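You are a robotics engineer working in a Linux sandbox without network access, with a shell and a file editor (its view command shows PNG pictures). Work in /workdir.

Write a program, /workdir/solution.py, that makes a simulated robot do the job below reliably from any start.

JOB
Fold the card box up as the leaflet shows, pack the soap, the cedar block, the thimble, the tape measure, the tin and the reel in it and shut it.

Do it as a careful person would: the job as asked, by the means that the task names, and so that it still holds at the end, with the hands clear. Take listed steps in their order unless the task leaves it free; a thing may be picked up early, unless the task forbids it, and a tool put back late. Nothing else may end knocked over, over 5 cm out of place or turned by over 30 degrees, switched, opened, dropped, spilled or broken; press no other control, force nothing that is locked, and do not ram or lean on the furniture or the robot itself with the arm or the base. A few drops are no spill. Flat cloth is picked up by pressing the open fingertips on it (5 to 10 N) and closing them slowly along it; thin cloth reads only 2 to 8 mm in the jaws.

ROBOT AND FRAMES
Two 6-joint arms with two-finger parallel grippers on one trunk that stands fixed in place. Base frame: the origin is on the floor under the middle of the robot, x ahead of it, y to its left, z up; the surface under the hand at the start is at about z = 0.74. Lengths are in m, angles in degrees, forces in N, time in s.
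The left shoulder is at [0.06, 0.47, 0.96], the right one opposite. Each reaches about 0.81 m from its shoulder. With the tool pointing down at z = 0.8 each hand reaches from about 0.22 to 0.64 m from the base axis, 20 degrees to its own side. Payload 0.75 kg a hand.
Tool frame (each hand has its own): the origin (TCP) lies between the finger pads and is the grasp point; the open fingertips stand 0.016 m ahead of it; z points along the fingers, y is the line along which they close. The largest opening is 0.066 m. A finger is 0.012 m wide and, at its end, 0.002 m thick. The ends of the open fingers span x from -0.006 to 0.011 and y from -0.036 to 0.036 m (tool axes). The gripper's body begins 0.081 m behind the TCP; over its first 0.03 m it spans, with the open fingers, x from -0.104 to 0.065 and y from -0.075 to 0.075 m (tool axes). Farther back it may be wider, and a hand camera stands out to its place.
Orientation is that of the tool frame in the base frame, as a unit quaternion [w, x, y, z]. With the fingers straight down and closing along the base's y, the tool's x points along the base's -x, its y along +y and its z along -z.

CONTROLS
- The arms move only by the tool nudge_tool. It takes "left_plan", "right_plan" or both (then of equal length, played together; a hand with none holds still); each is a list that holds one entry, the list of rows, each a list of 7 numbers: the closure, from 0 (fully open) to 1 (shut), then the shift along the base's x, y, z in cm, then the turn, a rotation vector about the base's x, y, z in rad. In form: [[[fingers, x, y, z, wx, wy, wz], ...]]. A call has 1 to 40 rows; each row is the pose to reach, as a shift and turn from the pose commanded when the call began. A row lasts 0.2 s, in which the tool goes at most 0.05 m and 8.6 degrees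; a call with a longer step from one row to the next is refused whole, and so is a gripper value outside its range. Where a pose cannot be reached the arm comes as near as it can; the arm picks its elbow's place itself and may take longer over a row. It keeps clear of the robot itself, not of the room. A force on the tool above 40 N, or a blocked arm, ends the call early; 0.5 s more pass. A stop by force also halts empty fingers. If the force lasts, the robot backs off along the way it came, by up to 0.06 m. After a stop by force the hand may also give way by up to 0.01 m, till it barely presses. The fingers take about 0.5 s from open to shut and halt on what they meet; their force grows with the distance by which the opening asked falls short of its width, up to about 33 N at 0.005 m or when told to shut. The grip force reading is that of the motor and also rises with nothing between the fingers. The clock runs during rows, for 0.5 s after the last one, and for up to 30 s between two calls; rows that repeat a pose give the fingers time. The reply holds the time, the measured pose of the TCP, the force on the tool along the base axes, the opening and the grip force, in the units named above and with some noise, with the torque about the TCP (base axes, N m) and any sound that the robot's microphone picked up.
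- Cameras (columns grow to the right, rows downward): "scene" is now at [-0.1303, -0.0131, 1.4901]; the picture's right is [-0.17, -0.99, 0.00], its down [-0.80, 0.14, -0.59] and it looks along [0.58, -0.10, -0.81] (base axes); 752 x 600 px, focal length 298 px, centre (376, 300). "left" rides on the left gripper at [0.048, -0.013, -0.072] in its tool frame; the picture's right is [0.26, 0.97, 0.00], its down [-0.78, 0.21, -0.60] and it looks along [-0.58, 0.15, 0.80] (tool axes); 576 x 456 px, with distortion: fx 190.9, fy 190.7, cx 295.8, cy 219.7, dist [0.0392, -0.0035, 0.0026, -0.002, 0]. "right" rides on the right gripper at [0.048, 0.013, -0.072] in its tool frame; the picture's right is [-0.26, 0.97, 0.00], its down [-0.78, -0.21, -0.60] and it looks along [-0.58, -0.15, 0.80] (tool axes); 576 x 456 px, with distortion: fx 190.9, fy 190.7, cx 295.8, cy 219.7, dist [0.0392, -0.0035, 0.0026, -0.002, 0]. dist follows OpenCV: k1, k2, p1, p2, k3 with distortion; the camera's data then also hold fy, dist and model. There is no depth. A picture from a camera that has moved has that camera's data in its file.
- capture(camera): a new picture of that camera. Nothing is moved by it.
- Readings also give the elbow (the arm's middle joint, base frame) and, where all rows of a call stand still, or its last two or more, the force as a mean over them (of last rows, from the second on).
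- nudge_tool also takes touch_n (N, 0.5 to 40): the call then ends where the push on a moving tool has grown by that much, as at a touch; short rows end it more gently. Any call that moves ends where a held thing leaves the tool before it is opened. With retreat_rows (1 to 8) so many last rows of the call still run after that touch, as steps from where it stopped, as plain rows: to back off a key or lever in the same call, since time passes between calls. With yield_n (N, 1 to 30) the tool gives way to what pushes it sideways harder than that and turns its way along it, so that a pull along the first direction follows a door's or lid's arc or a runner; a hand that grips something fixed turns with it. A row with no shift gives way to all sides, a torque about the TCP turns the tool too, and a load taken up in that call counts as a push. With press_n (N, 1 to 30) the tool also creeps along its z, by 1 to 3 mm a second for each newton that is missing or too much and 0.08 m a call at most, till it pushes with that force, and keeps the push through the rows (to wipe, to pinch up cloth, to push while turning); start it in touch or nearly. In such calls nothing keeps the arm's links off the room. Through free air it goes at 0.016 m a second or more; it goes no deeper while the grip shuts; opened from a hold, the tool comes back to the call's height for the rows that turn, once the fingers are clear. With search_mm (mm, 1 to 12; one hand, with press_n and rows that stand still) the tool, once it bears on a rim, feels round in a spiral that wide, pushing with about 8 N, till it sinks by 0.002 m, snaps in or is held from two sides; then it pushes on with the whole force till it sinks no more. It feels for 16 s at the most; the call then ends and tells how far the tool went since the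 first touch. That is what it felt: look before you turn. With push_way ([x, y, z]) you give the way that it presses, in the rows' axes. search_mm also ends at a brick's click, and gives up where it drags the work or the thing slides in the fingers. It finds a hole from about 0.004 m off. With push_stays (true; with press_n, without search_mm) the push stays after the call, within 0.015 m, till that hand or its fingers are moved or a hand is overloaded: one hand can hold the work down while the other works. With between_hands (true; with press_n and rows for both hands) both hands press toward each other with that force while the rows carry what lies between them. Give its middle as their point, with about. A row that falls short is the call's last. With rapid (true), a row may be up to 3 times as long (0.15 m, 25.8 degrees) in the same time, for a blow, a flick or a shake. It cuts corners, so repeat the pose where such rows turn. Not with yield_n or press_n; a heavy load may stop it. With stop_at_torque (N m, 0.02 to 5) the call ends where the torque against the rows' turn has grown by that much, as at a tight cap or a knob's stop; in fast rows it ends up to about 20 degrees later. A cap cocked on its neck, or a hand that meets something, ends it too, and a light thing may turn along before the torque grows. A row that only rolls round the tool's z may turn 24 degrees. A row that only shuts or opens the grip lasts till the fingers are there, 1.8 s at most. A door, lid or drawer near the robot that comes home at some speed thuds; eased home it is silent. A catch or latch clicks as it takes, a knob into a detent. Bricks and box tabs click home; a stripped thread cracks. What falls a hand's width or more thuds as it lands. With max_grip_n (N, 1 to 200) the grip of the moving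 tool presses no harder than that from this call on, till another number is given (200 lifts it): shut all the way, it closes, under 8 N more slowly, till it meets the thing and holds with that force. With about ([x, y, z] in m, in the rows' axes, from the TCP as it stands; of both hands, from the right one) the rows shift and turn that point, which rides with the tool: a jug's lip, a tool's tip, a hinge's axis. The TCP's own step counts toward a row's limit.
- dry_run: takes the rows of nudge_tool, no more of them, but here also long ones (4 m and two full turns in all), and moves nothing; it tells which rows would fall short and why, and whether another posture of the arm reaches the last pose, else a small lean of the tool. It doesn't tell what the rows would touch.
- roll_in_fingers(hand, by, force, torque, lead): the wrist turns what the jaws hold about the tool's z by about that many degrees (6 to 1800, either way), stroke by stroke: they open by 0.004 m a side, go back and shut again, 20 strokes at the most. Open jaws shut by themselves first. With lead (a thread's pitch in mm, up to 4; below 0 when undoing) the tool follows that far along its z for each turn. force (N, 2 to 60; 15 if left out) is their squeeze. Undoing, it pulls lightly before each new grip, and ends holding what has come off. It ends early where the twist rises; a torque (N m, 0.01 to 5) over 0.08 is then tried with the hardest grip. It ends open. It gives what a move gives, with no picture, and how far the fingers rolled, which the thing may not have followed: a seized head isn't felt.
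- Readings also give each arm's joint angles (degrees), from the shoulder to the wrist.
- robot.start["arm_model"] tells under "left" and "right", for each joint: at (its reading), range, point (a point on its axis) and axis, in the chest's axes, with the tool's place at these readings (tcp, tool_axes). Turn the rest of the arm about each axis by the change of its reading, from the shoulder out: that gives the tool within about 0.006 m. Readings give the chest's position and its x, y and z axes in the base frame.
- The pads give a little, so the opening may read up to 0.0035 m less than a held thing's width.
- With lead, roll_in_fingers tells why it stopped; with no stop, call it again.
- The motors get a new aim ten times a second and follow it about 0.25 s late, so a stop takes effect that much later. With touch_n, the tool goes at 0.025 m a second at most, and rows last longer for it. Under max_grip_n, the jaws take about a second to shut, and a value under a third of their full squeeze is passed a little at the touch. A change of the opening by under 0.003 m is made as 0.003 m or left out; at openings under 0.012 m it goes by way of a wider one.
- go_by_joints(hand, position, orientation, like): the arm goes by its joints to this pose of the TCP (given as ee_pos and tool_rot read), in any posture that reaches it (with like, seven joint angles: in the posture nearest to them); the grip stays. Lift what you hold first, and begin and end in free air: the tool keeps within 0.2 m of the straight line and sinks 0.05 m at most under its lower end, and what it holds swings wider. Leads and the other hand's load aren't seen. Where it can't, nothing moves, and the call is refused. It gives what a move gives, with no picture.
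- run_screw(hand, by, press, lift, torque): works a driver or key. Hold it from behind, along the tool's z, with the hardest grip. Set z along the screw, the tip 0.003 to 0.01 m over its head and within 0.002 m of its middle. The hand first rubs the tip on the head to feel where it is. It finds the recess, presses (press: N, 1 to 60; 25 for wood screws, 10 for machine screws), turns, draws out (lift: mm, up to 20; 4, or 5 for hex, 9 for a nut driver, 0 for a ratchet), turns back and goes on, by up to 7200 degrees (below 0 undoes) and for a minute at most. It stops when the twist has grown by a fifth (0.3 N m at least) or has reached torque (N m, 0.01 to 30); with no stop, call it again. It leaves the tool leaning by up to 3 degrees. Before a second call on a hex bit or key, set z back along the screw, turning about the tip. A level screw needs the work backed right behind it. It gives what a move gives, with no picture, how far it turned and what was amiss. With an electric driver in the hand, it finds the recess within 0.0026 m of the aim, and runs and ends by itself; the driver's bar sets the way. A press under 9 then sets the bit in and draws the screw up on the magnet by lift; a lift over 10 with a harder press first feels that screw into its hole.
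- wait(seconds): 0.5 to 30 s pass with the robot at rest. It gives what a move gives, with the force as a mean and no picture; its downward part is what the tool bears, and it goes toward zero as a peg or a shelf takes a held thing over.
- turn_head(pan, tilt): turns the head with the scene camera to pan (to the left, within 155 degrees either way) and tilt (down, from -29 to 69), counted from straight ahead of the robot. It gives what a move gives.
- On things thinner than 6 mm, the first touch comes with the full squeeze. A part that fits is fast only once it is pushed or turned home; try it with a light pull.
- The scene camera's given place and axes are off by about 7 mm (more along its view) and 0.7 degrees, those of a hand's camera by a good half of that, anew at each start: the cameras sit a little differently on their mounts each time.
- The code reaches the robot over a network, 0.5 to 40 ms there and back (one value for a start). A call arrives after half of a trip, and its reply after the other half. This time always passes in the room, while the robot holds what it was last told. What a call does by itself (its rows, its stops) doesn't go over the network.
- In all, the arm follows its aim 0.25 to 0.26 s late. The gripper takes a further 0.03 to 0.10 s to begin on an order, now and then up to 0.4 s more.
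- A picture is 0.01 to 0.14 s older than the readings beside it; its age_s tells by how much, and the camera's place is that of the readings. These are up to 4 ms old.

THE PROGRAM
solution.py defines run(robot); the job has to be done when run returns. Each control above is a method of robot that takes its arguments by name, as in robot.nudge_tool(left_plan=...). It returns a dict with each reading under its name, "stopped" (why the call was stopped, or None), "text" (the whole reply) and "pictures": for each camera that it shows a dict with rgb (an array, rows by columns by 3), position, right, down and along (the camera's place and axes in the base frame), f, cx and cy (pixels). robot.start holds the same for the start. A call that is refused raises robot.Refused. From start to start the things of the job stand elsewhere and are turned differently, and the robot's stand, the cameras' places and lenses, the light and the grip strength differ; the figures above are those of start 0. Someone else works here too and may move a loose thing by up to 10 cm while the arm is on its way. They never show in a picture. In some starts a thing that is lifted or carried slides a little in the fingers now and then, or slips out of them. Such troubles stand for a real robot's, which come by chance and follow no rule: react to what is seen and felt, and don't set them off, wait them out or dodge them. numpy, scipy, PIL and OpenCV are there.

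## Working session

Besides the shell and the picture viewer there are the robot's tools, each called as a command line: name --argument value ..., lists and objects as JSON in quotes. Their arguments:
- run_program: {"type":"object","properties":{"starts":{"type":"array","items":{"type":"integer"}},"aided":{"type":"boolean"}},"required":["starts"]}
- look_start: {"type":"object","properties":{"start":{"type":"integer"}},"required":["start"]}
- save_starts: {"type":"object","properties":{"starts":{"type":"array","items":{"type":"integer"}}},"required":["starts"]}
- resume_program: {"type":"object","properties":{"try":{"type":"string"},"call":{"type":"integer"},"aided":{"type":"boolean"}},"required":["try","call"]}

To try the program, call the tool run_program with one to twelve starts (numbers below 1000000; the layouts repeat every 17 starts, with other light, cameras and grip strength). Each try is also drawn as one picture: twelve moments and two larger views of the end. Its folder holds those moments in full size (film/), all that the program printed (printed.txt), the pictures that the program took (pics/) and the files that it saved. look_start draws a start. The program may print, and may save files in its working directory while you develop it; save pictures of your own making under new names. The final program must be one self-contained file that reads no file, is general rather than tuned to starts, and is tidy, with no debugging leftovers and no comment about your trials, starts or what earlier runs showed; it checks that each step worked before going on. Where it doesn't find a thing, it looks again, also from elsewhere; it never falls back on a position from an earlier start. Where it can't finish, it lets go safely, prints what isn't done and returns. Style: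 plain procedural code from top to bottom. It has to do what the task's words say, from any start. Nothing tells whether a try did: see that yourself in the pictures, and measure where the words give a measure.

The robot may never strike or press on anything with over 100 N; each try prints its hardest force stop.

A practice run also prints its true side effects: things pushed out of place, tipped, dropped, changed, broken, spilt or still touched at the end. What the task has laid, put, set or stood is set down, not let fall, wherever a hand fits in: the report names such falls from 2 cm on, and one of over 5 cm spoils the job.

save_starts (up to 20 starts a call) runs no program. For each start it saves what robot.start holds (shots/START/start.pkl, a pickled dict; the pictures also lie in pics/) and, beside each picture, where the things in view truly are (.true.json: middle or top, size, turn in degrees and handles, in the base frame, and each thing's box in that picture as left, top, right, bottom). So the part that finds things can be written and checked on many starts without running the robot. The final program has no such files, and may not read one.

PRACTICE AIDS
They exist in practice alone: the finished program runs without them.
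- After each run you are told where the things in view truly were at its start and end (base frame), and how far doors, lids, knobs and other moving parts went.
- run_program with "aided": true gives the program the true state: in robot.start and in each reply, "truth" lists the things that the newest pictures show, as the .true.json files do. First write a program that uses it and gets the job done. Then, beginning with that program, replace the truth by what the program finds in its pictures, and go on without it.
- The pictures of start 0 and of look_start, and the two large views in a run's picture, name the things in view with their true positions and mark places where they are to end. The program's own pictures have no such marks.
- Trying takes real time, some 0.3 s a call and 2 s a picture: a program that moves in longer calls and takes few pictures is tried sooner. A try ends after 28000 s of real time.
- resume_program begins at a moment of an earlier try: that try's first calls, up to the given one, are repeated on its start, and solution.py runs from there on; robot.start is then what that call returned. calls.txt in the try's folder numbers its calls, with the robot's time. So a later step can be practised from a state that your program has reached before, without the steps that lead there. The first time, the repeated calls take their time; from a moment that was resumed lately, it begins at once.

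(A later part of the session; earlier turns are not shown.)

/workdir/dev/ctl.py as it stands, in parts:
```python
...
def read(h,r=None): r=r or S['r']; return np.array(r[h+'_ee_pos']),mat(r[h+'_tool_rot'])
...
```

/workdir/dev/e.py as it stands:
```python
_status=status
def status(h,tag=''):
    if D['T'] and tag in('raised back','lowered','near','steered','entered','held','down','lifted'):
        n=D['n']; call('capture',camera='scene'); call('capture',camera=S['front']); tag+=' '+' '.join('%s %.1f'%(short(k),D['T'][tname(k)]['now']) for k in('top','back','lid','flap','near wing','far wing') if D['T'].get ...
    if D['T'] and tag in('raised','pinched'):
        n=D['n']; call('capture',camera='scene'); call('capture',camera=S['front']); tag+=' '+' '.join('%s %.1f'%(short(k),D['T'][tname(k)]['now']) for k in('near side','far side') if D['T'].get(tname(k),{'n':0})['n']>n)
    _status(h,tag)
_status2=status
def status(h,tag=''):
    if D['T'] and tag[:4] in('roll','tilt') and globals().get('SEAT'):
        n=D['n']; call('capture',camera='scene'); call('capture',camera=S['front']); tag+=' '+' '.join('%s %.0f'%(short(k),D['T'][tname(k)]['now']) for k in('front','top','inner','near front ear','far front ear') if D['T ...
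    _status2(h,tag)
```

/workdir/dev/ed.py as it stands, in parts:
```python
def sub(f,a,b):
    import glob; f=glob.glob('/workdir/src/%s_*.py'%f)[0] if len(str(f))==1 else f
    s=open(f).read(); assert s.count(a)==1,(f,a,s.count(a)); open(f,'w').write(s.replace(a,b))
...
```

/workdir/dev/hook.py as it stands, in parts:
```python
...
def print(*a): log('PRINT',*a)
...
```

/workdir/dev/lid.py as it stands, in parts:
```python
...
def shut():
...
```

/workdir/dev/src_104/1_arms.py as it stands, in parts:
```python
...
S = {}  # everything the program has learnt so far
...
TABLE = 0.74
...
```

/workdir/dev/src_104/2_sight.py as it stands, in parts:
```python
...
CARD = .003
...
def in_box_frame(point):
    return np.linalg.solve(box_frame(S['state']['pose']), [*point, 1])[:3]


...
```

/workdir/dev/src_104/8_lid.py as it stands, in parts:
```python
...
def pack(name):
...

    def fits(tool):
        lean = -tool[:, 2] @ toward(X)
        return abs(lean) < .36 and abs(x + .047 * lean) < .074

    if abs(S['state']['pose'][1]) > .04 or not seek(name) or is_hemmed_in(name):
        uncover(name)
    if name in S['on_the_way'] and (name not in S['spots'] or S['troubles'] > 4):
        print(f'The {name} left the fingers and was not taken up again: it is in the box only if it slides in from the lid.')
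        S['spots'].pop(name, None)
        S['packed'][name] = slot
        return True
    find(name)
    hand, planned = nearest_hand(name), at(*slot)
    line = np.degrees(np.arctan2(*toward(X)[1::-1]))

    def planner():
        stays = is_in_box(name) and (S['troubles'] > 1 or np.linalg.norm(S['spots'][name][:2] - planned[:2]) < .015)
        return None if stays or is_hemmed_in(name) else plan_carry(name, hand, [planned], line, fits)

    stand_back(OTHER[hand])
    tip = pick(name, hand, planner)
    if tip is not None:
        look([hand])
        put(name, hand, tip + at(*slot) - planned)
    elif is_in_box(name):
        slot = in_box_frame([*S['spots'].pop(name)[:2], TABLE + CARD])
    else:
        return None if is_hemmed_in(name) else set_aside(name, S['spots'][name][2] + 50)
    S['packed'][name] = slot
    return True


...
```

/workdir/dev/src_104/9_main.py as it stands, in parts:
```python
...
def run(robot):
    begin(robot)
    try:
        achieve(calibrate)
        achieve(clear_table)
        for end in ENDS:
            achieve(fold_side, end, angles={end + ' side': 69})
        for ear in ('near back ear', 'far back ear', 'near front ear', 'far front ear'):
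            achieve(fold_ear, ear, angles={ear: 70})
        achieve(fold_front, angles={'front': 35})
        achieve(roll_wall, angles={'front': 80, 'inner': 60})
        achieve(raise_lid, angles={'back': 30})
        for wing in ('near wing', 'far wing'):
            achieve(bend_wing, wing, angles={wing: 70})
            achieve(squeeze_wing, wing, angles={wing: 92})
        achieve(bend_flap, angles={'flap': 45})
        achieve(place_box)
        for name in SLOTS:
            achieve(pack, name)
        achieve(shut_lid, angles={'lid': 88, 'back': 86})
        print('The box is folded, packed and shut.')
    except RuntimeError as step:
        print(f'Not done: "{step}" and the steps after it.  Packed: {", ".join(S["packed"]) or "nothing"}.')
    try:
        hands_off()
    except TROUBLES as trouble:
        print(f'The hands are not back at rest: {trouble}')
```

```bash
cd /workdir && cat src/1_arms.py
```

```text
"""Folds the card box as its leaflet shows, packs the six things and shuts the lid.

Box frame: origin in the middle of the floor, x toward the robot ("near"), y toward
the lid, z up.  The "front" hand works at the front wall, the "lid" hand at the lid.
"""
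import re

import cv2
import numpy as np
from scipy.ndimage import gaussian_filter1d
from scipy.spatial.transform import Rotation

S = {}  # everything the program has learnt so far
X, Y, UP = np.eye(3)
NONE = np.zeros(3)
TABLE = 0.74
SIDE = {'left': 1, 'right': -1}
OTHER = {'left': 'right', 'right': 'left'}
OPEN = 0.066
TIP = np.array([0.003, 0, 0.016])
BODY = np.array([[x, s * y, z] for x, y in ((-.104, .075), (0, .06), (.065, .075)) for s in (1, -1) for z in (-.097, -.127)])
LIMITS = np.radians([[-175, 175], [-104, 70], [2, 178], [-175, 175], [-105, 126], [-175, 175]])
FRICTION = np.radians([.30, .62, .47, .19, .14, .26])
STIFFNESS = np.array([80, 290, 245, 28, 70, 15.])


# ---------------------------------------------------------------- geometry

def unit(v):
    return np.asarray(v, float) / np.linalg.norm(v, axis=-1, keepdims=True)


def cs(degrees):
    return np.cos(np.radians(degrees)), np.sin(np.radians(degrees))


def wrap(angle):
    return (angle + np.pi) % (2 * np.pi) - np.pi


def rot(vector):
    return cv2.Rodrigues(np.asarray(vector, float))[0]


def rotvec(matrix):
    return Rotation.from_matrix(matrix).as_rotvec()


def frame(z, x):
    """Tool axes with the fingers along z and the camera's side toward x."""
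    z = unit(z)
    x = unit(x - z * np.dot(x, z))
    return np.column_stack([x, np.cross(z, x), z])


def chain(hand, q):
    """TCP, tool axes, joint places and joint axes of an arm at the joint angles q."""
    s = SIDE[hand]
    waist = rot(-s * q[0] * UP)
    fore = waist @ rot((q[1] + q[2]) * Y)
    rolled = fore @ rot(-s * q[3] * UP)
    tool = rolled @ rot(q[4] * Y) @ rot(-s * q[5] * UP)
    shoulder = np.array([.06, .47 * s, .96])
    elbow = shoulder + waist @ rot(q[1] * Y) @ [.05955, 0, .3]
    wrist = elbow + .3 * fore[:, 2]
    places = np.array([shoulder, shoulder, elbow, wrist, wrist, wrist])
    axes = np.array([-s * UP, waist[:, 1], waist[:, 1], -s * fore[:, 2], rolled[:, 1], -s * tool[:, 2]])
    return wrist + .1998 * tool[:, 2], tool, places, axes


def inverse(hand, tip, tool, near):
    """Joint angles that put the fingertips at tip, with the wrist posture of near."""
    s = SIDE[hand]
    wrist = tip - tool @ TIP - .1998 * tool[:, 2] - [.06, .47 * s, .96]
    upper, lean, span = np.hypot(.05955, .3), np.arctan2(.05955, .3), np.linalg.norm(wrist)
    if not .1 < span < upper + .3:
        return None
    q0 = -s * np.arctan2(wrist[1], wrist[0])
    q1 = np.arccos(wrist[2] / span) - np.arccos((upper**2 + span**2 - .09) / (2 * upper * span)) - lean
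    q2 = np.arccos((span**2 - upper**2 - .09) / (.6 * upper)) + lean
    m = (rot(-s * q0 * UP) @ rot((q1 + q2) * Y)).T @ tool
    q = np.array([q0, q1, q2, -s * np.arctan2(m[1, 2], m[0, 2]), np.arccos(np.clip(m[2, 2], -1, 1)),
                  -s * np.arctan2(m[2, 1], -m[2, 0])])
    if abs(wrap(q[3] - near[3])) > np.pi / 2:
        q[3:] = wrap(q[3] + np.pi), -q[4], wrap(q[5] + np.pi)
    return q


# ---------------------------------------------------------------- arms
# A pose is (fingertip, tool axes, closure, push); None keeps a value.  The soft joints
# are commanded beyond the pose by their sag, their friction and the wanted push.

def call(name, **arguments):
    try:
        reply = getattr(S['robot'], name)(**arguments)
    except S['robot'].Refused as refusal:
        raise RuntimeError(f'{name} refused: {refusal}')
    if 'left_ee_pos' in reply:
        S['reply'] = reply
    S['clicks'] += sum(line.count('click') for line in reply['text'].split('\n') if line.startswith('heard'))
    return reply


def reading(hand):
    w, x, y, z = S['reply'][hand + '_tool_rot']
    return np.array(S['reply'][hand + '_ee_pos']), Rotation.from_quat([x, y, z, w]).as_matrix()


def joints(hand):
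    coarse = np.radians(np.delete(S['reply'][hand + '_joint angles'], 2))
    tcp, tool = reading(hand)
    fine = inverse(hand, tcp + tool @ TIP, tool, coarse)
    return coarse if fine is None or np.abs(fine - coarse).max() > .01 else fine


def here(hand):
    tcp, tool = chain(hand, joints(hand) + S['state'][hand])[:2]
    return tcp + tool @ TIP, tool


def width(hand):
    return S['reply'][hand + '_grip_width']


def closure(opening):
    return float(np.clip(1 - opening / OPEN, 0, 1))


def solve(hand, tip, tool, near):
    q = inverse(hand, tip, tool, near)
    if q is None:
        raise RuntimeError(f'the {hand} hand cannot reach {np.round(tip, 3)}')
    return q - S['state'][hand]


def command(hand, q, push):
    tcp, tool, places, axes = chain(hand, q)
    wrist_load = axes @ np.cross(UP, tool[:, 2])
    upper, fore = np.sin(q[1] + .196), np.sin(q[1] + q[2])
    sag = np.radians([0, .88 * upper + .62 * fore, .6 * fore, 0, 0, 0] + wrist_load * [0, .17, .1, .48, .28, 0])
    load = np.cross(axes, tcp + tool @ TIP - places) @ push / STIFFNESS
    aim = q - sag + load + FRICTION * S['way'][hand] + S['trim'][hand]
    if np.any(aim < LIMITS[:, 0] + .02) or np.any(aim > LIMITS[:, 1] - .02):
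        raise RuntimeError(f'a joint of the {hand} arm is at its end')
    return aim


def drive(hand, aim):
    tcp, tool = chain(hand, aim)[:2]
    x, y, z, w = Rotation.from_matrix(tool).as_quat().tolist()
    reply = call('go_by_joints', hand=hand, position=tcp.tolist(), orientation=[w, x, y, z],
                 like=np.degrees(np.insert(aim, 2, 0)).tolist())
    S['sent'][hand] = aim
    return reply


def jump(hand, tip, tool, near=np.zeros(6)):
    """Goes through free air by the joints."""
    q = solve(hand, tip, tool, near)
    S['way'][hand], S['trim'][hand] = np.zeros(6), np.zeros(6)
    reply = drive(hand, command(hand, q, NONE))
    if reply['stopped']:
        resume(hand)
        raise RuntimeError(reply['stopped'])
    S['q'][hand], S['aim'][hand] = q, (tip, tool, S['aim'][hand][2], NONE)


def resume(hand):
    """Takes the place where the hand has come to rest as its aim."""
    S['q'][hand], S['way'][hand], S['trim'][hand] = joints(hand), np.zeros(6), np.zeros(6)
    S['aim'][hand] = *here(hand), S['aim'][hand][2], NONE
    S['sent'][hand] = joints(hand)
    drive(hand, command(hand, S['q'][hand], NONE))


def play(rows, loaded=False, **options):
    """Plays rows of (joint command, closure); with loaded, losing the held thing is an error."""
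    done = 0
    while done < len(next(iter(rows.values()))):
        plans = {}
        for hand in rows:
            tcp, tool = chain(hand, S['sent'][hand])[:2]
            plan = []
            for aim, grip in rows[hand][done:done + 40]:
                place, axes = chain(hand, aim)[:2]
                plan.append([float(grip), *(100 * (place - tcp)).tolist(), *rotvec(axes @ tool.T).tolist()])
            plans[hand + '_plan'], S['sent'][hand] = [plan], aim
        reply = call('nudge_tool', **plans, **options)
        stop = reply['stopped'] or ''
        if 'left the tool' in stop and not loaded:
            done += int(re.search(r'row (\d+)', stop).group(1))
            for hand in rows:
                drive(hand, rows[hand][done - 1][0])
        elif stop or 'out of reach' in reply['text']:
            for hand in rows:
                resume(hand)
            raise RuntimeError(stop or 'a hand fell short of its way')
        else:
            done += 40


def move(paths, step=.02, turn=6, hold=0, **options):
    """Moves one or both hands through their lists of poses, by step and turn a row at most."""
    rows = {hand: [] for hand in paths}
    aims, q = dict(S['aim']), dict(S['q'])
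    for i in range(max(map(len, paths.values()))):
        goals, count = {}, 1
        for hand, path in paths.items():
            pose = (*path[min(i, len(path) - 1)], None, None, None, None)
            old = aims[hand]
            new = goals[hand] = tuple(a if b is None else b for a, b in zip(old, pose))
            count = max(count, np.linalg.norm(new[0] - old[0]) / step, np.linalg.norm(new[3] - old[3]) / 4,
                        np.degrees(np.linalg.norm(rotvec(new[1] @ old[1].T))) / turn)
        for hand, new in goals.items():
            old = aims[hand]
            twist = rotvec(new[1] @ old[1].T)
            for t in np.linspace(0, 1, int(count - 1e-6) + 2)[1:]:
                tip, grip, push = (old[k] + t * (new[k] - old[k]) for k in (0, 2, 3))
                last, q[hand] = q[hand], solve(hand, tip, rot(t * twist) @ old[1], q[hand])
                S['way'][hand] = np.clip(S['way'][hand] + (q[hand] - last) / .002, -1, 1)
                rows[hand].append((command(hand, q[hand], push), grip))
            aims[hand] = new
    S['aim'], S['q'] = aims, q
    play({hand: path + path[-1:] * hold for hand, path in rows.items()}, **options)


def go(hand, tip=None, tool=None, grip=None, push=None, **options):
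    move({hand: [(tip, tool, grip, push)]}, **options)


def bear_down(hand, press):
    """Presses on something that does not give way, against the whole friction of the joints."""
    tcp, _, places, axes = chain(hand, S['q'][hand])
    S['way'][hand] = np.clip(np.cross(axes, tcp - places) @ (-press * UP) / (FRICTION * STIFFNESS), -1, 1)
    go(hand, push=-press * UP)


def settle(hand, within=.0015):
    """Works off what the joints' friction has left between the hand and its aim."""
    for _ in range(4):
        if np.linalg.norm(here(hand)[0] - S['aim'][hand][0]) < within:
            break
        error = S['q'][hand] - joints(hand)
        off = np.abs(error) > np.radians([.08, .08, .1, .3, .25, .6])
        back = off & (error * S['way'][hand] < np.abs(error) / 2)
        S['way'][hand] = np.where(back, np.sign(error), S['way'][hand])
        S['trim'][hand] = np.clip(S['trim'][hand] + error * (off & ~back), -FRICTION, FRICTION)
        play({hand: [(command(hand, S['q'][hand], S['aim'][hand][3]), S['aim'][hand][2])]})
    S['trim'][hand] = S['trim'][hand] / 2
```

```bash
cd /workdir && python3 - <<'E'
exec(open('dev/ed.py').read())
sub(8,"""        print(f'The {name} left the fingers and was not taken up again: it is in the box only if it slides in from the lid.')
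        S['spots'].pop(name, None)""","""        S['spots'].pop(name, None)  # if it lies on the lid, it slides in as the box is shut""")
sub(8,"""        slot = in_box_frame([*S['spots'].pop(name)[:2], TABLE + CARD])
""","""        slot = in_box_frame([*S['spots'].pop(name)[:2], TABLE + CARD])
        S['on_the_way'].discard(name)
""")
sub(9,"""        print('The box is folded, packed and shut.')
""","""        slipped = ', '.join(S['on_the_way'])
        print(f'The box is shut, but this slipped and was not seen in it: {slipped}.' if slipped else 'The box is folded, packed and shut.')
""")
E
grep -n "slides in" -B3 -A4 src/8_lid.py; dev/mk.sh e.py droptest.py; cat dev/hook.py | head -70
```

```text
159-    if abs(S['state']['pose'][1]) > .04 or not seek(name) or is_hemmed_in(name):
160-        uncover(name)
161-    if name in S['on_the_way'] and (name not in S['spots'] or S['troubles'] > 4):
162:        S['spots'].pop(name, None)  # if it lies on the lid, it slides in as the box is shut
163-        S['packed'][name] = slot
164-        return True
165-    find(name)
166-    hand, planned = nearest_hand(name), at(*slot)


# ================= DEV HOOK (not part of the final program)
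import pickle, os, time, traceback, base64
D={'n':0,'T':{},'f':open('log.txt','w'),'marks':{}}
os.makedirs('dv',exist_ok=True); np.set_printoptions(precision=3,suppress=True,linewidth=200)
def log(*a): D['f'].write('%d %.0fs '%(D['n'],S['reply'].get('clock',0))+' '.join(str(x) for x in a)+'\n'); D['f'].flush()
_call=call
def call(name,**k):
    try: r=_call(name,**k)
    except RuntimeError as e: D['n']+=1; log('REFUSED',str(e)[:200]); raise
    D['n']+=1
    for t in r.get('truth') or []: D['T'][t['name']]=dict(t,n=D['n'])
    for l in r['text'].split('\n'):
        if l.split(':')[0].split('_')[0] not in('clock','left','right','chest position','chest axes','head pan, tilt','taken','truth','stops so far','stops') and 'allow a turn' not in l and 'stops so far' not in l: log('   !',l[:420 if 'reach' in l else 130])
    if name=='capture':
        pickle.dump(dict(cam=k['camera'],n=D['n'],pic=r['pictures'][k['camera']],r={a:b for a,b in S['reply'].items() if a not in('pictures','text','truth')},truth=r.get('truth'),
          S={a:b for a,b in S.items() if a not in('robot','reply')}),open('dv/%04d.pkl'%D['n'],'wb'))
    return r
TN={'front':'front wall','top':'wall top','inner':'inner wall','back':'back wall','lid':'lid','flap':'lid flap'}
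def tname(n):
    if n in TN: return 'card box '+TN[n]
    near='right' if S['front']=='left' else 'left'
    return 'card box '+n.replace('near',near).replace('far',OTHER[near]).replace('wing','lid wing')
def short(n): return n.replace(' front ear','FE').replace(' back ear','BE').replace('near','n').replace('far','f').replace(' side','S').replace(' wing','W')
def report(tag,since,names=None):
    st=S['state']; o=[]; b=D['T'].get('card box')
    for n in CREASES:
        t=D['T'].get(tname(n)); t=t['now'] if t and t['n']>since else None
        if names is not None and n in names or (t is not None and abs(t-st[n])>5) or (names is None and st[n]): o.append('%s %.0f'%(short(n),st[n])+('?' if t is None else '(%.0f)'%t))
    e=''
    if b and b['n']>since:
        m=SIDE[S['front']]; tr=np.array([b['centre'][0],m*b['centre'][1],m*((b['yaw']+(0 if m>0 else 180))%360-180)]); e='err %.0f %.0f %.1f'%tuple((st['pose']-tr)*[1000,1000,1])+(' tilt %d'%b['tilt'] if b['tilt'] else '')
    log(tag,'%.3f %.3f %.1f'%tuple(st['pose']),e,'|',' '.join(o))
if 'look' in globals():
    _look=look
    def look(*a,**k):
        n=D['n']; r=-1
        try: r=_look(*a,**k); return r
        finally: report('look %s %.2f'%(''.join(c[0] for c in a[0]),r),n,list(a[1]) if len(a)>1 else [])
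_locate=locate
def locate(name,view,near=None,**k):
    r=_locate(name,view,near,**k); t=D['T'].get(name)
    if r is None or view['name']!='scene' or (t and np.linalg.norm(r[:2]-t['centre'][:2])>.007):
        log('locate',name,view['name'],r,'' if r is None or not t else 'err %s %s'%(np.round(1000*(r[:2]-t['centre'][:2]),1),'' if THINGS[name][3] else round((r[2]-t['yaw']+90)%180-90)),'' if not t else t['centre'] if r is None else '', 'TILT' if t and t['tilt']>5 else '')
    return r
_choose=choose
def choose(hand,options,poses,*a,**k):
    r=_choose(hand,options,poses,*a,**k); log('   chose',poses.__qualname__.split('.')[0],r[0]); return r
def status(h,tag=''):
    B=box_frame(S['state']['pose'])[:3,:3]; p=here(h)[0]
    log('  ',tag,h[0],'tip',np.round(1000*B.T@(p-at(0,0,0)),1),'err',np.round(1000*B.T@(p-S['aim'][h][0]),1),'F',np.round(B.T@S['reply'][h+'_force']),'w',width(h),'f',S['reply'][h+'_finger_force'])
def mark(name):
    D['marks'][name]=pickle.dumps(({k:v for k,v in S.items() if k not in('robot','reply')},D['n'])); pickle.dump(D['marks'],open('marks.pkl','wb')); log('MARK',name)
def restore(robot):
    s,D['n']=pickle.loads(base64.b64decode(STATE)); S.update(s); S.update(robot=robot,reply=robot.start)
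    S['holding']=S['holding'] or {}
    if isinstance(S['packed'],list): S['packed']={k:(SLOTS[k][0],-.023 if SLOTS[k][1]==S['front'] else .034,CARD) for k in S['packed']}
def print(*a): log('PRINT',*a)
_achieve=achieve
def achieve(step,*a,**k):
    D['i']=D.get('i',0)+1
    if D['i']<=S.get('i',0): return
    try: _achieve(step,*a,**k)
    except Exception: log(traceback.format_exc()[-300:]); raise
    S['i']=D['i']; mark(' '.join([step.__name__,*a]))
    if ' '.join([step.__name__,*a])==globals().get('STOP'): raise RuntimeError('STOP')
if 'STATE' in globals():
    _begin=begin
    def begin(robot): _begin(robot); restore(robot)
```

run_program --starts '[33,18,23,20,21,26,22,27]' --aided true

```text
start 33: the program ran to its end; ended at 1418 s after 901 calls; force stops 0; side effects: care reel was dropped, not set down; reel was let fall 8 cm into its place; picture: runs/105_start33/film.png
truly, at the start (base frame, m): card box middle [0.414, 0.1, 0.741], turned 179.0 degrees; soap middle [0.236, 0.25, 0.75], turned -123.0 degrees; card box inside top [0.414, 0.098, 0.743], turned 179.0 degrees; cedar block middle [0.334, -0.379, 0.749], turned -173.0 degrees; thimble middle [0.465, -0.279, 0.751], turned 3.0 degrees; tape measure middle [0.486, -0.341, 0.748], turned 81.0 degrees; tin middle [0.564, 0.285, 0.749], turned 51.0 degrees; reel middle [0.307, 0.433, 0.752], turned -10.0 degrees; card box front wall middle [0.416, 0.205, 0.741], turned to -0.0 degrees (shut 90.0, open 0.0); card box wall top middle [0.417, 0.233, 0.741], turned to -0.0 degrees (shut 90.0, open 0.0); card box right lid wing middle [0.3, -0.108, 0.741], turned to 0.0 degrees (shut 90.0, open 0.0); card box right front ear middle [0.296, 0.209, 0.741], turned to -0.0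 degrees (shut 90.0, open 0.0); card box inner wall middle [0.417, 0.26, 0.741], turned to 0.0 degrees (shut 90.0, open 0.0); card box lid middle [0.41, -0.107, 0.741], turned to 0.0 degrees (shut 90.0, open 0.0); card box right side middle [0.293, 0.102, 0.741], turned to 0.0 degrees (shut 90.0, open 0.0); card box lid flap middle [0.408, -0.203, 0.741], turned to 0.0 degrees (shut 90.0, open 0.0)
truly, at the end (base frame, m): card box middle [0.404, 0.008, 0.741], turned -179.0 degrees; drum shell middle [0.515, -0.77, 0.802], turned -90.0 degrees; drum head middle [0.318, -0.805, 0.749], turned -90.0 degrees
truly, parts that move: card box front wall turns from 90 (shut) to 0 (open) degrees: -0 at the start, -0 to 91.4 on the way, 89.4 at the end; card box wall top turns from 90 (shut) to 0 (open) degrees: -0 at the start, -0 to 98.5 on the way, 83.4 at the end; card box right lid wing turns from 90 (shut) to 0 (open) degrees: 0 at the start, 0 to 166.4 on the way, 97.2 at the end; card box right front ear turns from 90 (shut) to 0 (open) degrees: -0 at the start, -0 to 145.8 on the way, 89.7 at the end; card box inner wall turns from 90 (shut) to 0 (open) degrees: 0 at the start, -1.8 to 107.4 on the way, 95.7 at the end; card box lid turns from 90 (shut) to 0 (open) degrees: 0 at the start, -0.6 to 94.9 on the way, 94.9 at the end; card box right side turns from 90 (shut) to 0 (open) degrees: 0 at the start, 0 to 132.5 on the way, 89.6 at the end; card box lid flap turns from 90 (shut) to 0 (open) degrees: 0 at the start, -24.6 to 104.8 on the way, 84.8 at the end

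start 18: the program ran to its end; ended at 1397 s after 852 calls; force stops 0; side effects: care buttons was dropped, not set down; tin was let fall 6 cm into its place; picture: runs/105_start18/film.png
truly, at the start (base frame, m): card box middle [0.418, -0.011, 0.741], turned -164.0 degrees; soap middle [0.49, 0.216, 0.75], turned 140.0 degrees; card box inside top [0.418, -0.013, 0.743], turned -164.0 degrees; cedar block middle [0.421, -0.495, 0.749], turned 135.0 degrees; thimble middle [0.299, -0.313, 0.751], turned -119.0 degrees; tape measure middle [0.541, -0.481, 0.748], turned 35.0 degrees; tin middle [0.646, 0.115, 0.749], turned 18.0 degrees; reel middle [0.335, 0.228, 0.752], turned 76.0 degrees; card box front wall middle [0.389, 0.091, 0.741], turned to -0.0 degrees (shut 90.0, open 0.0); card box wall top middle [0.381, 0.117, 0.741], turned to -0.0 degrees (shut 90.0, open 0.0); card box inner wall middle [0.374, 0.143, 0.741], turned to 0.0 degrees (shut 90.0, open 0.0); card box right front ear middle [0.272, 0.059, 0.741], turned to -0.0 degrees (shut 90.0, open 0.0); card box right side middle [0.302, -0.044, 0.741], turned to 0.0 degrees (shut 90.0, open 0.0); card box left front ear middle [0.504, 0.125, 0.741], turned to -0.0 degrees (shut 90.0, open 0.0); card box left side middle [0.534, 0.022, 0.741], turned to 0.0 degrees (shut 90.0, open 0.0); card box right lid wing middle [0.368, -0.243, 0.741], turned to 0.0 degrees (shut 90.0, open 0.0)
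truly, at the end (base frame, m): card box middle [0.407, 0.007, 0.741], turned -179.0 degrees
truly, parts that move: card box front wall turns from 90 (shut) to 0 (open) degrees: -0 at the start, -0 to 91.4 on the way, 89.5 at the end; card box wall top turns from 90 (shut) to 0 (open) degrees: -0 at the start, -0.2 to 98.3 on the way, 82.2 at the end; card box inner wall turns from 90 (shut) to 0 (open) degrees: 0 at the start, 0 to 109.6 on the way, 96.9 at the end; card box right front ear turns from 90 (shut) to 0 (open) degrees: -0 at the start, -0 to 144.5 on the way, 89.6 at the end; card box right side turns from 90 (shut) to 0 (open) degrees: 0 at the start, 0 to 132.7 on the way, 89.6 at the end; card box left front ear turns from 90 (shut) to 0 (open) degrees: -0 at the start, -2.1 to 147.6 on the way, 89.6 at the end; card box left side turns from 90 (shut) to 0 (open) degrees: 0 at the start, 0 to 135.4 on the way, 89.6 at the end; card box right lid wing turns from 90 (shut) to 0 (open) degrees: 0 at the start, 0 to 162.4 on the way, 94.2 at the end

start 23: the program ran to its end; ended at 1554 s after 1023 calls; force stops 0; side effects: care soap was dropped, not set down; soap was let fall 10 cm into its place; picture: runs/105_start23/film.png
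truly, at the start (base frame, m): card box middle [0.452, -0.073, 0.741], turned 12.0 degrees; soap middle [0.428, 0.318, 0.75], turned 37.0 degrees; card box inside top [0.452, -0.071, 0.743], turned 12.0 degrees; cedar block middle [0.617, -0.493, 0.749], turned -94.0 degrees; thimble middle [0.487, -0.321, 0.751], turned 158.0 degrees; tape measure middle [0.703, -0.363, 0.748], turned 53.0 degrees; tin middle [0.392, 0.415, 0.749], turned 146.0 degrees; reel middle [0.343, 0.308, 0.752], turned -77.0 degrees; card box left lid wing middle [0.301, 0.109, 0.741], turned to 0.0 degrees (shut 90.0, open 0.0); card box lid middle [0.41, 0.129, 0.741], turned to 0.0 degrees (shut 90.0, open 0.0); card box lid flap middle [0.391, 0.223, 0.741], turned to 0.0 degrees (shut 90.0, open 0.0); card box left side middle [0.334, -0.098, 0.741], turned to 0.0 degrees (shut 90.0, open 0.0); card box left back ear middle [0.313, 0.005, 0.741], turned to 0.0 degrees (shut 90.0, open 0.0); card box back wall middle [0.431, 0.03, 0.741], turned to -0.0 degrees (shut 90.0, open 0.0); card box left front ear middle [0.356, -0.203, 0.741], turned to -0.0 degrees (shut 90.0, open 0.0); card box right lid wing middle [0.518, 0.154, 0.741], turned to 0.0 degrees (shut 90.0, open 0.0)
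truly, at the end (base frame, m): card box middle [0.407, -0.006, 0.741], turned 0.0 degrees
truly, parts that move: card box left lid wing turns from 90 (shut) to 0 (open) degrees: 0 at the start, 0 to 164.7 on the way, 98.7 at the end; card box lid turns from 90 (shut) to 0 (open) degrees: 0 at the start, -0.4 to 89.5 on the way, 89.5 at the end; card box lid flap turns from 90 (shut) to 0 (open) degrees: 0 at the start, -28 to 105.3 on the way, 90.9 at the end; card box left side turns from 90 (shut) to 0 (open) degrees: 0 at the start, 0 to 131.7 on the way, 89.4 at the end; card box left back ear turns from 90 (shut) to 0 (open) degrees: 0 at the start, 0 to 145.7 on the way, 92.1 at the end; card box back wall turns from 90 (shut) to 0 (open) degrees: -0 at the start, -0.2 to 91.5 on the way, 91.2 at the end; card box left front ear turns from 90 (shut) to 0 (open) degrees: -0 at the start, -0 to 144.4 on the way, 89.6 at the end; card box right lid wing turns from 90 (shut) to 0 (open) degrees: 0 at the start, 0 to 164.8 on the way, 98.8 at the end

start 20: the program ran to its end; ended at 1489 s after 941 calls; force stops 0; side effects: care thimble was dropped, not set down; thimble was let fall 15 cm into its place; picture: runs/105_start20/film.png
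truly, at the start (base frame, m): card box middle [0.461, 0.038, 0.741], turned 170.0 degrees; soap middle [0.327, 0.25, 0.75], turned 178.0 degrees; card box inside top [0.461, 0.036, 0.743], turned 170.0 degrees; cedar block middle [0.466, -0.359, 0.749], turned 149.0 degrees; thimble middle [0.665, -0.249, 0.751], turned 0.0 degrees; tape measure middle [0.3, -0.329, 0.748], turned 110.0 degrees; tin middle [0.578, 0.314, 0.749], turned -100.0 degrees; reel middle [0.5, 0.265, 0.752], turned -121.0 degrees; card box right lid wing middle [0.317, -0.15, 0.741], turned to 0.0 degrees (shut 90.0, open 0.0); card box right back ear middle [0.325, -0.045, 0.741], turned to 0.0 degrees (shut 90.0, open 0.0); card box lid middle [0.426, -0.165, 0.741], turned to 0.0 degrees (shut 90.0, open 0.0); card box back wall middle [0.443, -0.066, 0.741], turned to -0.0 degrees (shut 90.0, open 0.0); card box lid flap middle [0.41, -0.26, 0.741], turned to 0.0 degrees (shut 90.0, open 0.0); card box right side middle [0.342, 0.058, 0.741], turned to 0.0 degrees (shut 90.0, open 0.0); card box left lid wing middle [0.535, -0.187, 0.741], turned to 0.0 degrees (shut 90.0, open 0.0); card box right front ear middle [0.36, 0.164, 0.741], turned to -0.0 degrees (shut 90.0, open 0.0)
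truly, at the end (base frame, m): card box middle [0.406, -0.002, 0.741], turned 180.0 degrees
truly, parts that move: card box right lid wing turns from 90 (shut) to 0 (open) degrees: 0 at the start, -0.2 to 166 on the way, 99.4 at the end; card box right back ear turns from 90 (shut) to 0 (open) degrees: 0 at the start, 0 to 144.3 on the way, 90.1 at the end; card box lid turns from 90 (shut) to 0 (open) degrees: 0 at the start, -0.5 to 92.5 on the way, 92.5 at the end; card box back wall turns from 90 (shut) to 0 (open) degrees: -0 at the start, -0.1 to 90.9 on the way, 90 at the end; card box lid flap turns from 90 (shut) to 0 (open) degrees: 0 at the start, -26.1 to 103.9 on the way, 87.7 at the end; card box right side turns from 90 (shut) to 0 (open) degrees: 0 at the start, 0 to 132.6 on the way, 89.5 at the end; card box left lid wing turns from 90 (shut) to 0 (open) degrees: 0 at the start, 0 to 167.7 on the way, 100 at the end; card box right front ear turns from 90 (shut) to 0 (open) degrees: -0 at the start, -0 to 150.1 on the way, 89.7 at the end

start 21: the program ran to its end; ended at 1618 s after 1053 calls; force stops 0; side effects: care tape was dropped, not set down; tape measure was let fall 16 cm into its place; picture: runs/105_start21/film.png
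truly, at the start (base frame, m): card box middle [0.477, 0.011, 0.741], turned 175.0 degrees; soap middle [0.321, 0.267, 0.75], turned -178.0 degrees; card box inside top [0.477, 0.01, 0.743], turned 175.0 degrees; cedar block middle [0.607, -0.363, 0.749], turned 130.0 degrees; thimble middle [0.281, -0.293, 0.751], turned -144.0 degrees; tape measure middle [0.32, -0.374, 0.748], turned -85.0 degrees; tin middle [0.627, 0.255, 0.749], turned -8.0 degrees; reel middle [0.524, 0.27, 0.752], turned 6.0 degrees; card box right front ear middle [0.366, 0.128, 0.741], turned to -0.0 degrees (shut 90.0, open 0.0); card box right side middle [0.357, 0.021, 0.741], turned to 0.0 degrees (shut 90.0, open 0.0); card box right lid wing middle [0.35, -0.188, 0.741], turned to 0.0 degrees (shut 90.0, open 0.0); card box right back ear middle [0.349, -0.084, 0.741], turned to 0.0 degrees (shut 90.0, open 0.0); card box front wall middle [0.486, 0.117, 0.741], turned to -0.0 degrees (shut 90.0, open 0.0); card box wall top middle [0.488, 0.144, 0.741], turned to -0.0 degrees (shut 90.0, open 0.0); card box inner wall middle [0.49, 0.171, 0.741], turned to 0.0 degrees (shut 90.0, open 0.0); card box lid middle [0.461, -0.194, 0.741], turned to 0.0 degrees (shut 90.0, open 0.0)
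truly, at the end (base frame, m): card box middle [0.402, -0.007, 0.741], turned -179.0 degrees; soap middle [0.448, 0.022, 0.753], turned -178.0 degrees; card box inside top [0.402, -0.009, 0.743], turned -179.0 degrees; cedar block middle [0.449, -0.041, 0.752], turned 0.0 degrees; thimble middle [0.336, -0.043, 0.754], turned -142.0 degrees; tape measure middle [0.353, -0.192, 0.76], turned -101.0 degrees; tin middle [0.345, 0.015, 0.752], turned -7.0 degrees; reel middle [0.388, 0.018, 0.755], turned 12.0 degrees; card box lid flap middle [0.406, -0.295, 0.783], turned to 60.9 degrees (shut 90.0, open 0.0); card box right lid wing middle [0.317, -0.214, 0.771], turned to 103.2 degrees (shut 90.0, open 0.0); card box lid middle [0.405, -0.213, 0.753], turned to 8.5 degrees (shut 90.0, open 0.0); card box left lid wing middle [0.494, -0.212, 0.771], turned to 97.8 degrees (shut 90.0, open 0.0)
truly, parts that move: card box right front ear turns from 90 (shut) to 0 (open) degrees: -0 at the start, -0 to 149.5 on the way, 89.6 at the end; card box right side turns from 90 (shut) to 0 (open) degrees: 0 at the start, 0 to 133.7 on the way, 89.6 at the end; card box right lid wing turns from 90 (shut) to 0 (open) degrees: 0 at the start, 0 to 172 on the way, 103.2 at the end; card box right back ear turns from 90 (shut) to 0 (open) degrees: 0 at the start, 0 to 146.8 on the way, 87.2 at the end; card box front wall turns from 90 (shut) to 0 (open) degrees: -0 at the start, -0 to 91.5 on the way, 89.4 at the end; card box wall top turns from 90 (shut) to 0 (open) degrees: -0 at the start, -0 to 98.7 on the way, 85.7 at the end; card box inner wall turns from 90 (shut) to 0 (open) degrees: 0 at the start, -1.8 to 109.5 on the way, 93.5 at the end; card box lid turns from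 90 (shut) to 0 (open) degrees: 0 at the start, -0.4 to 29.7 on the way, 8.5 at the end

start 26: the program ran to its end; ended at 1557 s after 1016 calls; force stops 0; side effects: care thimble was dropped, not set down; thimble was let fall 15 cm into its place; picture: runs/105_start26/film.png
truly, at the start (base frame, m): card box middle [0.477, -0.007, 0.741], turned 171.0 degrees; soap middle [0.47, 0.279, 0.75], turned -73.0 degrees; card box inside top [0.476, -0.009, 0.743], turned 171.0 degrees; cedar block middle [0.652, -0.227, 0.749], turned 110.0 degrees; thimble middle [0.511, -0.423, 0.751], turned 9.0 degrees; tape measure middle [0.599, -0.387, 0.748], turned 6.0 degrees; tin middle [0.652, 0.231, 0.749], turned 102.0 degrees; reel middle [0.55, 0.23, 0.752], turned 82.0 degrees; card box right front ear middle [0.374, 0.117, 0.741], turned to -0.0 degrees (shut 90.0, open 0.0); card box right side middle [0.357, 0.011, 0.741], turned to 0.0 degrees (shut 90.0, open 0.0); card box right lid wing middle [0.335, -0.197, 0.741], turned to 0.0 degrees (shut 90.0, open 0.0); card box front wall middle [0.493, 0.097, 0.741], turned to -0.0 degrees (shut 90.0, open 0.0); card box right back ear middle [0.342, -0.093, 0.741], turned to 0.0 degrees (shut 90.0, open 0.0); card box wall top middle [0.497, 0.124, 0.741], turned to -0.0 degrees (shut 90.0, open 0.0); card box inner wall middle [0.501, 0.151, 0.741], turned to -0.0 degrees (shut 90.0, open 0.0); card box lid middle [0.445, -0.211, 0.741], turned to -0.0 degrees (shut 90.0, open 0.0)
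truly, at the end (base frame, m): card box middle [0.444, 0.018, 0.741], turned -179.0 degrees
truly, parts that move: card box right front ear turns from 90 (shut) to 0 (open) degrees: -0 at the start, -0 to 146 on the way, 89.6 at the end; card box right side turns from 90 (shut) to 0 (open) degrees: 0 at the start, 0 to 129 on the way, 89.5 at the end; card box right lid wing turns from 90 (shut) to 0 (open) degrees: 0 at the start, -0.1 to 163.4 on the way, 95 at the end; card box front wall turns from 90 (shut) to 0 (open) degrees: -0 at the start, -0 to 91.5 on the way, 89.5 at the end; card box right back ear turns from 90 (shut) to 0 (open) degrees: 0 at the start, 0 to 143.7 on the way, 90 at the end; card box wall top turns from 90 (shut) to 0 (open) degrees: -0 at the start, -0 to 98.2 on the way, 80.2 at the end; card box inner wall turns from 90 (shut) to 0 (open) degrees: -0 at the start, -1.7 to 106.1 on the way, 98.8 at the end; card box lid turns from 90 (shut) to 0 (open) degrees: -0 at the start, -0.8 to 94 on the way, 94 at the end

start 22: the program ran to its end; ended at 1595 s after 1018 calls; force stops 0; side effects: care cedar was dropped, not set down; cedar block was let fall 9 cm into its place; picture: runs/105_start22/film.png
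truly, at the start (base frame, m): card box middle [0.337, -0.077, 0.741], turned -148.0 degrees; soap middle [0.504, 0.238, 0.75], turned 72.0 degrees; card box inside top [0.338, -0.079, 0.743], turned -148.0 degrees; cedar block middle [0.27, -0.311, 0.749], turned 85.0 degrees; thimble middle [0.369, -0.464, 0.751], turned -84.0 degrees; tape measure middle [0.601, -0.384, 0.748], turned -54.0 degrees; tin middle [0.519, 0.334, 0.749], turned 92.0 degrees; reel middle [0.249, 0.339, 0.752], turned 11.0 degrees; card box left front ear middle [0.382, 0.078, 0.741], turned to -0.0 degrees (shut 90.0, open 0.0); card box wall top middle [0.267, 0.036, 0.741], turned to -0.0 degrees (shut 90.0, open 0.0); card box inner wall middle [0.252, 0.058, 0.741], turned to 0.0 degrees (shut 90.0, open 0.0); card box front wall middle [0.281, 0.012, 0.741], turned to -0.0 degrees (shut 90.0, open 0.0); card box left side middle [0.44, -0.013, 0.741], turned to 0.0 degrees (shut 90.0, open 0.0); card box right back ear middle [0.291, -0.23, 0.741], turned to 0.0 degrees (shut 90.0, open 0.0); card box right lid wing middle [0.355, -0.313, 0.741], turned to 0.0 degrees (shut 90.0, open 0.0); card box back wall middle [0.393, -0.167, 0.741], turned to -0.0 degrees (shut 90.0, open 0.0)
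truly, at the end (base frame, m): card box middle [0.406, 0.01, 0.741], turned -179.0 degrees
truly, parts that move: card box left front ear turns from 90 (shut) to 0 (open) degrees: -0 at the start, -2 to 145.4 on the way, 89.6 at the end; card box wall top turns from 90 (shut) to 0 (open) degrees: -0 at the start, -0 to 98.4 on the way, 83.6 at the end; card box inner wall turns from 90 (shut) to 0 (open) degrees: 0 at the start, -1.4 to 107.8 on the way, 95.5 at the end; card box front wall turns from 90 (shut) to 0 (open) degrees: -0 at the start, -0 to 91.4 on the way, 89.4 at the end; card box left side turns from 90 (shut) to 0 (open) degrees: 0 at the start, 0 to 135.3 on the way, 90.1 at the end; card box right back ear turns from 90 (shut) to 0 (open) degrees: 0 at the start, 0 to 145.2 on the way, 90.1 at the end; card box right lid wing turns from 90 (shut) to 0 (open) degrees: 0 at the start, -0.4 to 162.1 on the way, 93.5 at the end; card box back wall turns from 90 (shut) to 0 (open) degrees: -0 at the start, -0.8 to 90.8 on the way, 90.5 at the end

start 27: the program ran to its end; ended at 1383 s after 878 calls; force stops 0; side effects: care thimble was dropped, not set down; care reel was dropped, not set down; thimble was let fall 16 cm into its place; reel was let fall 6 cm into its place; picture: runs/105_start27/film.png
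truly, at the start (base frame, m): card box middle [0.377, 0.029, 0.741], turned -161.0 degrees; soap middle [0.286, 0.288, 0.75], turned -114.0 degrees; card box inside top [0.378, 0.028, 0.743], turned -161.0 degrees; cedar block middle [0.33, -0.474, 0.749], turned -122.0 degrees; thimble middle [0.622, -0.394, 0.751], turned -58.0 degrees; tape measure middle [0.553, -0.45, 0.748], turned 109.0 degrees; tin middle [0.426, 0.294, 0.749], turned -119.0 degrees; reel middle [0.64, 0.367, 0.752], turned 127.0 degrees; card box front wall middle [0.342, 0.129, 0.741], turned to -0.0 degrees (shut 90.0, open 0.0); card box wall top middle [0.333, 0.155, 0.741], turned to -0.0 degrees (shut 90.0, open 0.0); card box left front ear middle [0.456, 0.17, 0.741], turned to -0.0 degrees (shut 90.0, open 0.0); card box inner wall middle [0.324, 0.18, 0.741], turned to 0.0 degrees (shut 90.0, open 0.0); card box left side middle [0.491, 0.069, 0.741], turned to 0.0 degrees (shut 90.0, open 0.0); card box right front ear middle [0.228, 0.091, 0.741], turned to -0.0 degrees (shut 90.0, open 0.0); card box right side middle [0.264, -0.011, 0.741], turned to 0.0 degrees (shut 90.0, open 0.0); card box back wall middle [0.413, -0.071, 0.741], turned to -0.0 degrees (shut 90.0, open 0.0)
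truly, at the end (base frame, m): card box middle [0.402, 0.006, 0.741], turned 179.0 degrees
truly, parts that move: card box front wall turns from 90 (shut) to 0 (open) degrees: -0 at the start, -0 to 91.5 on the way, 89.4 at the end; card box wall top turns from 90 (shut) to 0 (open) degrees: -0 at the start, -0 to 98.4 on the way, 85.6 at the end; card box left front ear turns from 90 (shut) to 0 (open) degrees: -0 at the start, -2.1 to 147.6 on the way, 89.7 at the end; card box inner wall turns from 90 (shut) to 0 (open) degrees: 0 at the start, -0.8 to 108.1 on the way, 93.5 at the end; card box left side turns from 90 (shut) to 0 (open) degrees: 0 at the start, 0 to 135.4 on the way, 89.5 at the end; card box right front ear turns from 90 (shut) to 0 (open) degrees: -0 at the start, -0 to 148.2 on the way, 89.6 at the end; card box right side turns from 90 (shut) to 0 (open) degrees: 0 at the start, 0 to 130.7 on the way, 89.6 at the end; card box back wall turns from 90 (shut) to 0 (open) degrees: -0 at the start, -1.3 to 90.5 on the way, 88 at the end
```

```bash
cd /workdir && for s in 33 18 23 20 21 26 22 27; do echo "== $s"; awk '/MARK place_box/{p=1} p' runs/105_start$s/log.txt | grep -E "PRINT|MARK|Error" | cut -c1-170; done
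```

```text
== 33
597 975s MARK place_box
597 975s PRINT drops {'reel': np.float64(-0.06), 'tape measure': np.float64(0.28), 'thimble': np.float64(0.06)}
615 1003s MARK pack soap
627 1026s PRINT pack reel: TEST DROP at -0.060 -> [ 0.014 -0.054  0.015] tilt 0
652 1056s PRINT pack reel: the reel is not seen twice at one place
660 1068s MARK pack reel
676 1093s MARK pack tin
699 1127s MARK pack cedar block
710 1146s PRINT pack tape measure: TEST DROP at 0.280 -> [-0.04   0.283  0.008] tilt 0
797 1263s MARK pack tape measure
808 1286s PRINT pack thimble: TEST DROP at 0.060 -> [0.046 0.062 0.014] tilt 0
836 1322s MARK pack thimble
900 1412s MARK shut_lid
900 1412s PRINT The box is folded, packed and shut.
== 18
548 948s MARK place_box
548 948s PRINT drops {'tin': np.float64(-0.06), 'tape measure': np.float64(0.31), 'thimble': np.float64(0.16)}
566 978s MARK pack soap
573 990s PRINT pack reel: the reel is not in the fingers
600 1027s MARK pack reel
615 1052s PRINT pack tin: TEST DROP at -0.060 -> [ 0.039 -0.032  0.012] tilt 180
639 1086s MARK pack tin
657 1115s MARK pack cedar block
668 1135s PRINT pack tape measure: TEST DROP at 0.310 -> [-0.089  0.311  0.008] tilt 0
758 1257s MARK pack tape measure
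766 1269s PRINT pack thimble: stopped in row 7 (right hand): the held thing left the tool; the commanded pose is now the measured one
790 1303s MARK pack thimble
851 1392s MARK shut_lid
851 1392s PRINT The box is folded, packed and shut.
== 23
599 954s MARK place_box
599 954s PRINT drops {'tape measure': np.float64(-0.105), 'reel': np.float64(0.31), 'soap': np.float64(0.1)}
610 976s PRINT pack soap: TEST DROP at 0.100 -> [-0.054  0.107  0.021] tilt 90
632 1007s PRINT pack soap: the left hand cannot reach [0.473 0.031 0.824]
727 1113s MARK pack soap
738 1132s PRINT pack reel: TEST DROP at 0.310 -> [0.039 0.306 0.012] tilt 0
813 1238s MARK pack reel
826 1260s MARK pack tin
843 1288s MARK pack cedar block
871 1329s PRINT pack tape measure: TEST DROP at -0.105 -> [-0.042 -0.111  0.008] tilt 0
946 1432s MARK pack tape measure
962 1457s MARK pack thimble
1022 1550s MARK shut_lid
1022 1550s PRINT The box is shut, but this slipped and was not seen in it: soap.
== 20
586 996s MARK place_box
586 996s PRINT drops {'reel': np.float64(-0.105), 'tape measure': np.float64(0.28), 'thimble': np.float64(0.22)}
602 1022s MARK pack soap
617 1047s PRINT pack reel: TEST DROP at -0.105 -> [-0.063 -0.099  0.015] tilt 90
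693 1153s MARK pack reel
710 1180s MARK pack tin
732 1213s MARK pack cedar block
745 1234s PRINT pack tape measure: TEST DROP at 0.280 -> [0.008 0.442 0.008] tilt 0
768 1267s MARK pack tape measure
780 1288s PRINT pack thimble: TEST DROP at 0.220 -> [-0.067  0.094  0.015] tilt 80
877 1392s MARK pack thimble
940 1484s MARK shut_lid
940 1484s PRINT The box is shut, but this slipped and was not seen in it: thimble.
== 21
608 994s MARK place_box
608 994s PRINT drops {'soap': np.float64(-0.105), 'thimble': np.float64(0.31), 'tape measure': np.float64(0.22)}
620 1018s PRINT pack soap: TEST DROP at -0.105 -> [-0.021 -0.106  0.01 ] tilt 0
698 1128s MARK pack soap
712 1152s MARK pack reel
733 1182s MARK pack tin
753 1213s MARK pack cedar block
765 1233s PRINT pack tape measure: TEST DROP at 0.220 -> [0.047 0.186 0.019] tilt 7
852 1336s MARK pack tape measure
865 1356s PRINT pack thimble: TEST DROP at 0.310 -> [0.021 0.35  0.011] tilt 0
934 1463s MARK pack thimble
946 1478s PRINT shut lid: the right hand finds no way to reach its work
968 1505s PRINT shut lid: the right hand finds no way to reach its work
987 1529s PRINT shut lid: the right hand finds no way to reach its work
1006 1554s PRINT shut lid: the right hand finds no way to reach its work
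1025 1579s PRINT shut lid: the right hand finds no way to reach its work
1044 1604s PRINT shut lid: the right hand finds no way to reach its work
    raise RuntimeError(name)
RuntimeError: shut lid
1052 1614s PRINT Not done: "shut lid" and the steps after it.  Packed: soap, reel, tin, cedar block, tape measure, thimble.
== 26
594 963s MARK place_box
594 963s PRINT drops {'soap': np.float64(-0.105), 'cedar block': np.float64(0.31), 'thimble': np.float64(0.16)}
609 993s PRINT pack soap: TEST DROP at -0.105 -> [-0.025 -0.122  0.018] tilt 90
685 1103s MARK pack soap
703 1129s MARK pack reel
717 1153s MARK pack tin
730 1175s PRINT pack cedar block: TEST DROP at 0.310 -> [-0.128  0.302  0.009] tilt 0
806 1285s MARK pack cedar block
824 1311s MARK pack tape measure
835 1333s PRINT pack thimble: TEST DROP at 0.160 -> [0.085 0.048 0.011] tilt 96
889 1390s PRINT pack thimble: the thimble is not where it was seen
906 1411s PRINT pack thimble: the thimble is not in the fingers
954 1464s MARK pack thimble
1015 1551s MARK shut_lid
1015 1551s PRINT The box is shut, but this slipped and was not seen in it: thimble.
== 22
606 1005s MARK place_box
606 1005s PRINT drops {'soap': np.float64(-0.105), 'thimble': np.float64(0.31), 'cedar block': np.float64(0.1)}
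617 1027s PRINT pack soap: TEST DROP at -0.105 -> [-0.06  -0.106  0.01 ] tilt 0
698 1142s MARK pack soap
712 1166s MARK pack reel
723 1180s PRINT pack tin: stopped in row 5 (left hand): the held thing left the tool; the commanded pose is now the measured one
748 1218s MARK pack tin
761 1242s PRINT pack cedar block: TEST DROP at 0.100 -> [-0.03   0.091  0.018] tilt 16
857 1347s MARK pack cedar block
871 1373s MARK pack tape measure
886 1396s PRINT pack thimble: TEST DROP at 0.310 -> [-0.022  0.317  0.008] tilt 96
957 1500s MARK pack thimble
1017 1590s MARK shut_lid
1017 1590s PRINT The box is shut, but this slipped and was not seen in it: cedar block.
== 27
528 891s MARK place_box
528 891s PRINT drops {'reel': np.float64(-0.045), 'cedar block': np.float64(0.31), 'thimble': np.float64(0.22)}
546 921s MARK pack soap
561 945s PRINT pack reel: TEST DROP at -0.045 -> [ 0.037 -0.052  0.018] tilt 90
587 981s MARK pack reel
601 1004s MARK pack tin
614 1026s PRINT pack cedar block: TEST DROP at 0.310 -> [0.023 0.303 0.009] tilt 0
683 1136s MARK pack cedar block
703 1165s MARK pack tape measure
718 1188s PRINT pack thimble: TEST DROP at 0.220 -> [-0.054  0.094  0.016] tilt 77
817 1292s MARK pack thimble
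877 1378s MARK shut_lid
877 1378s PRINT The box is shut, but this slipped and was not seen in it: thimble.
```

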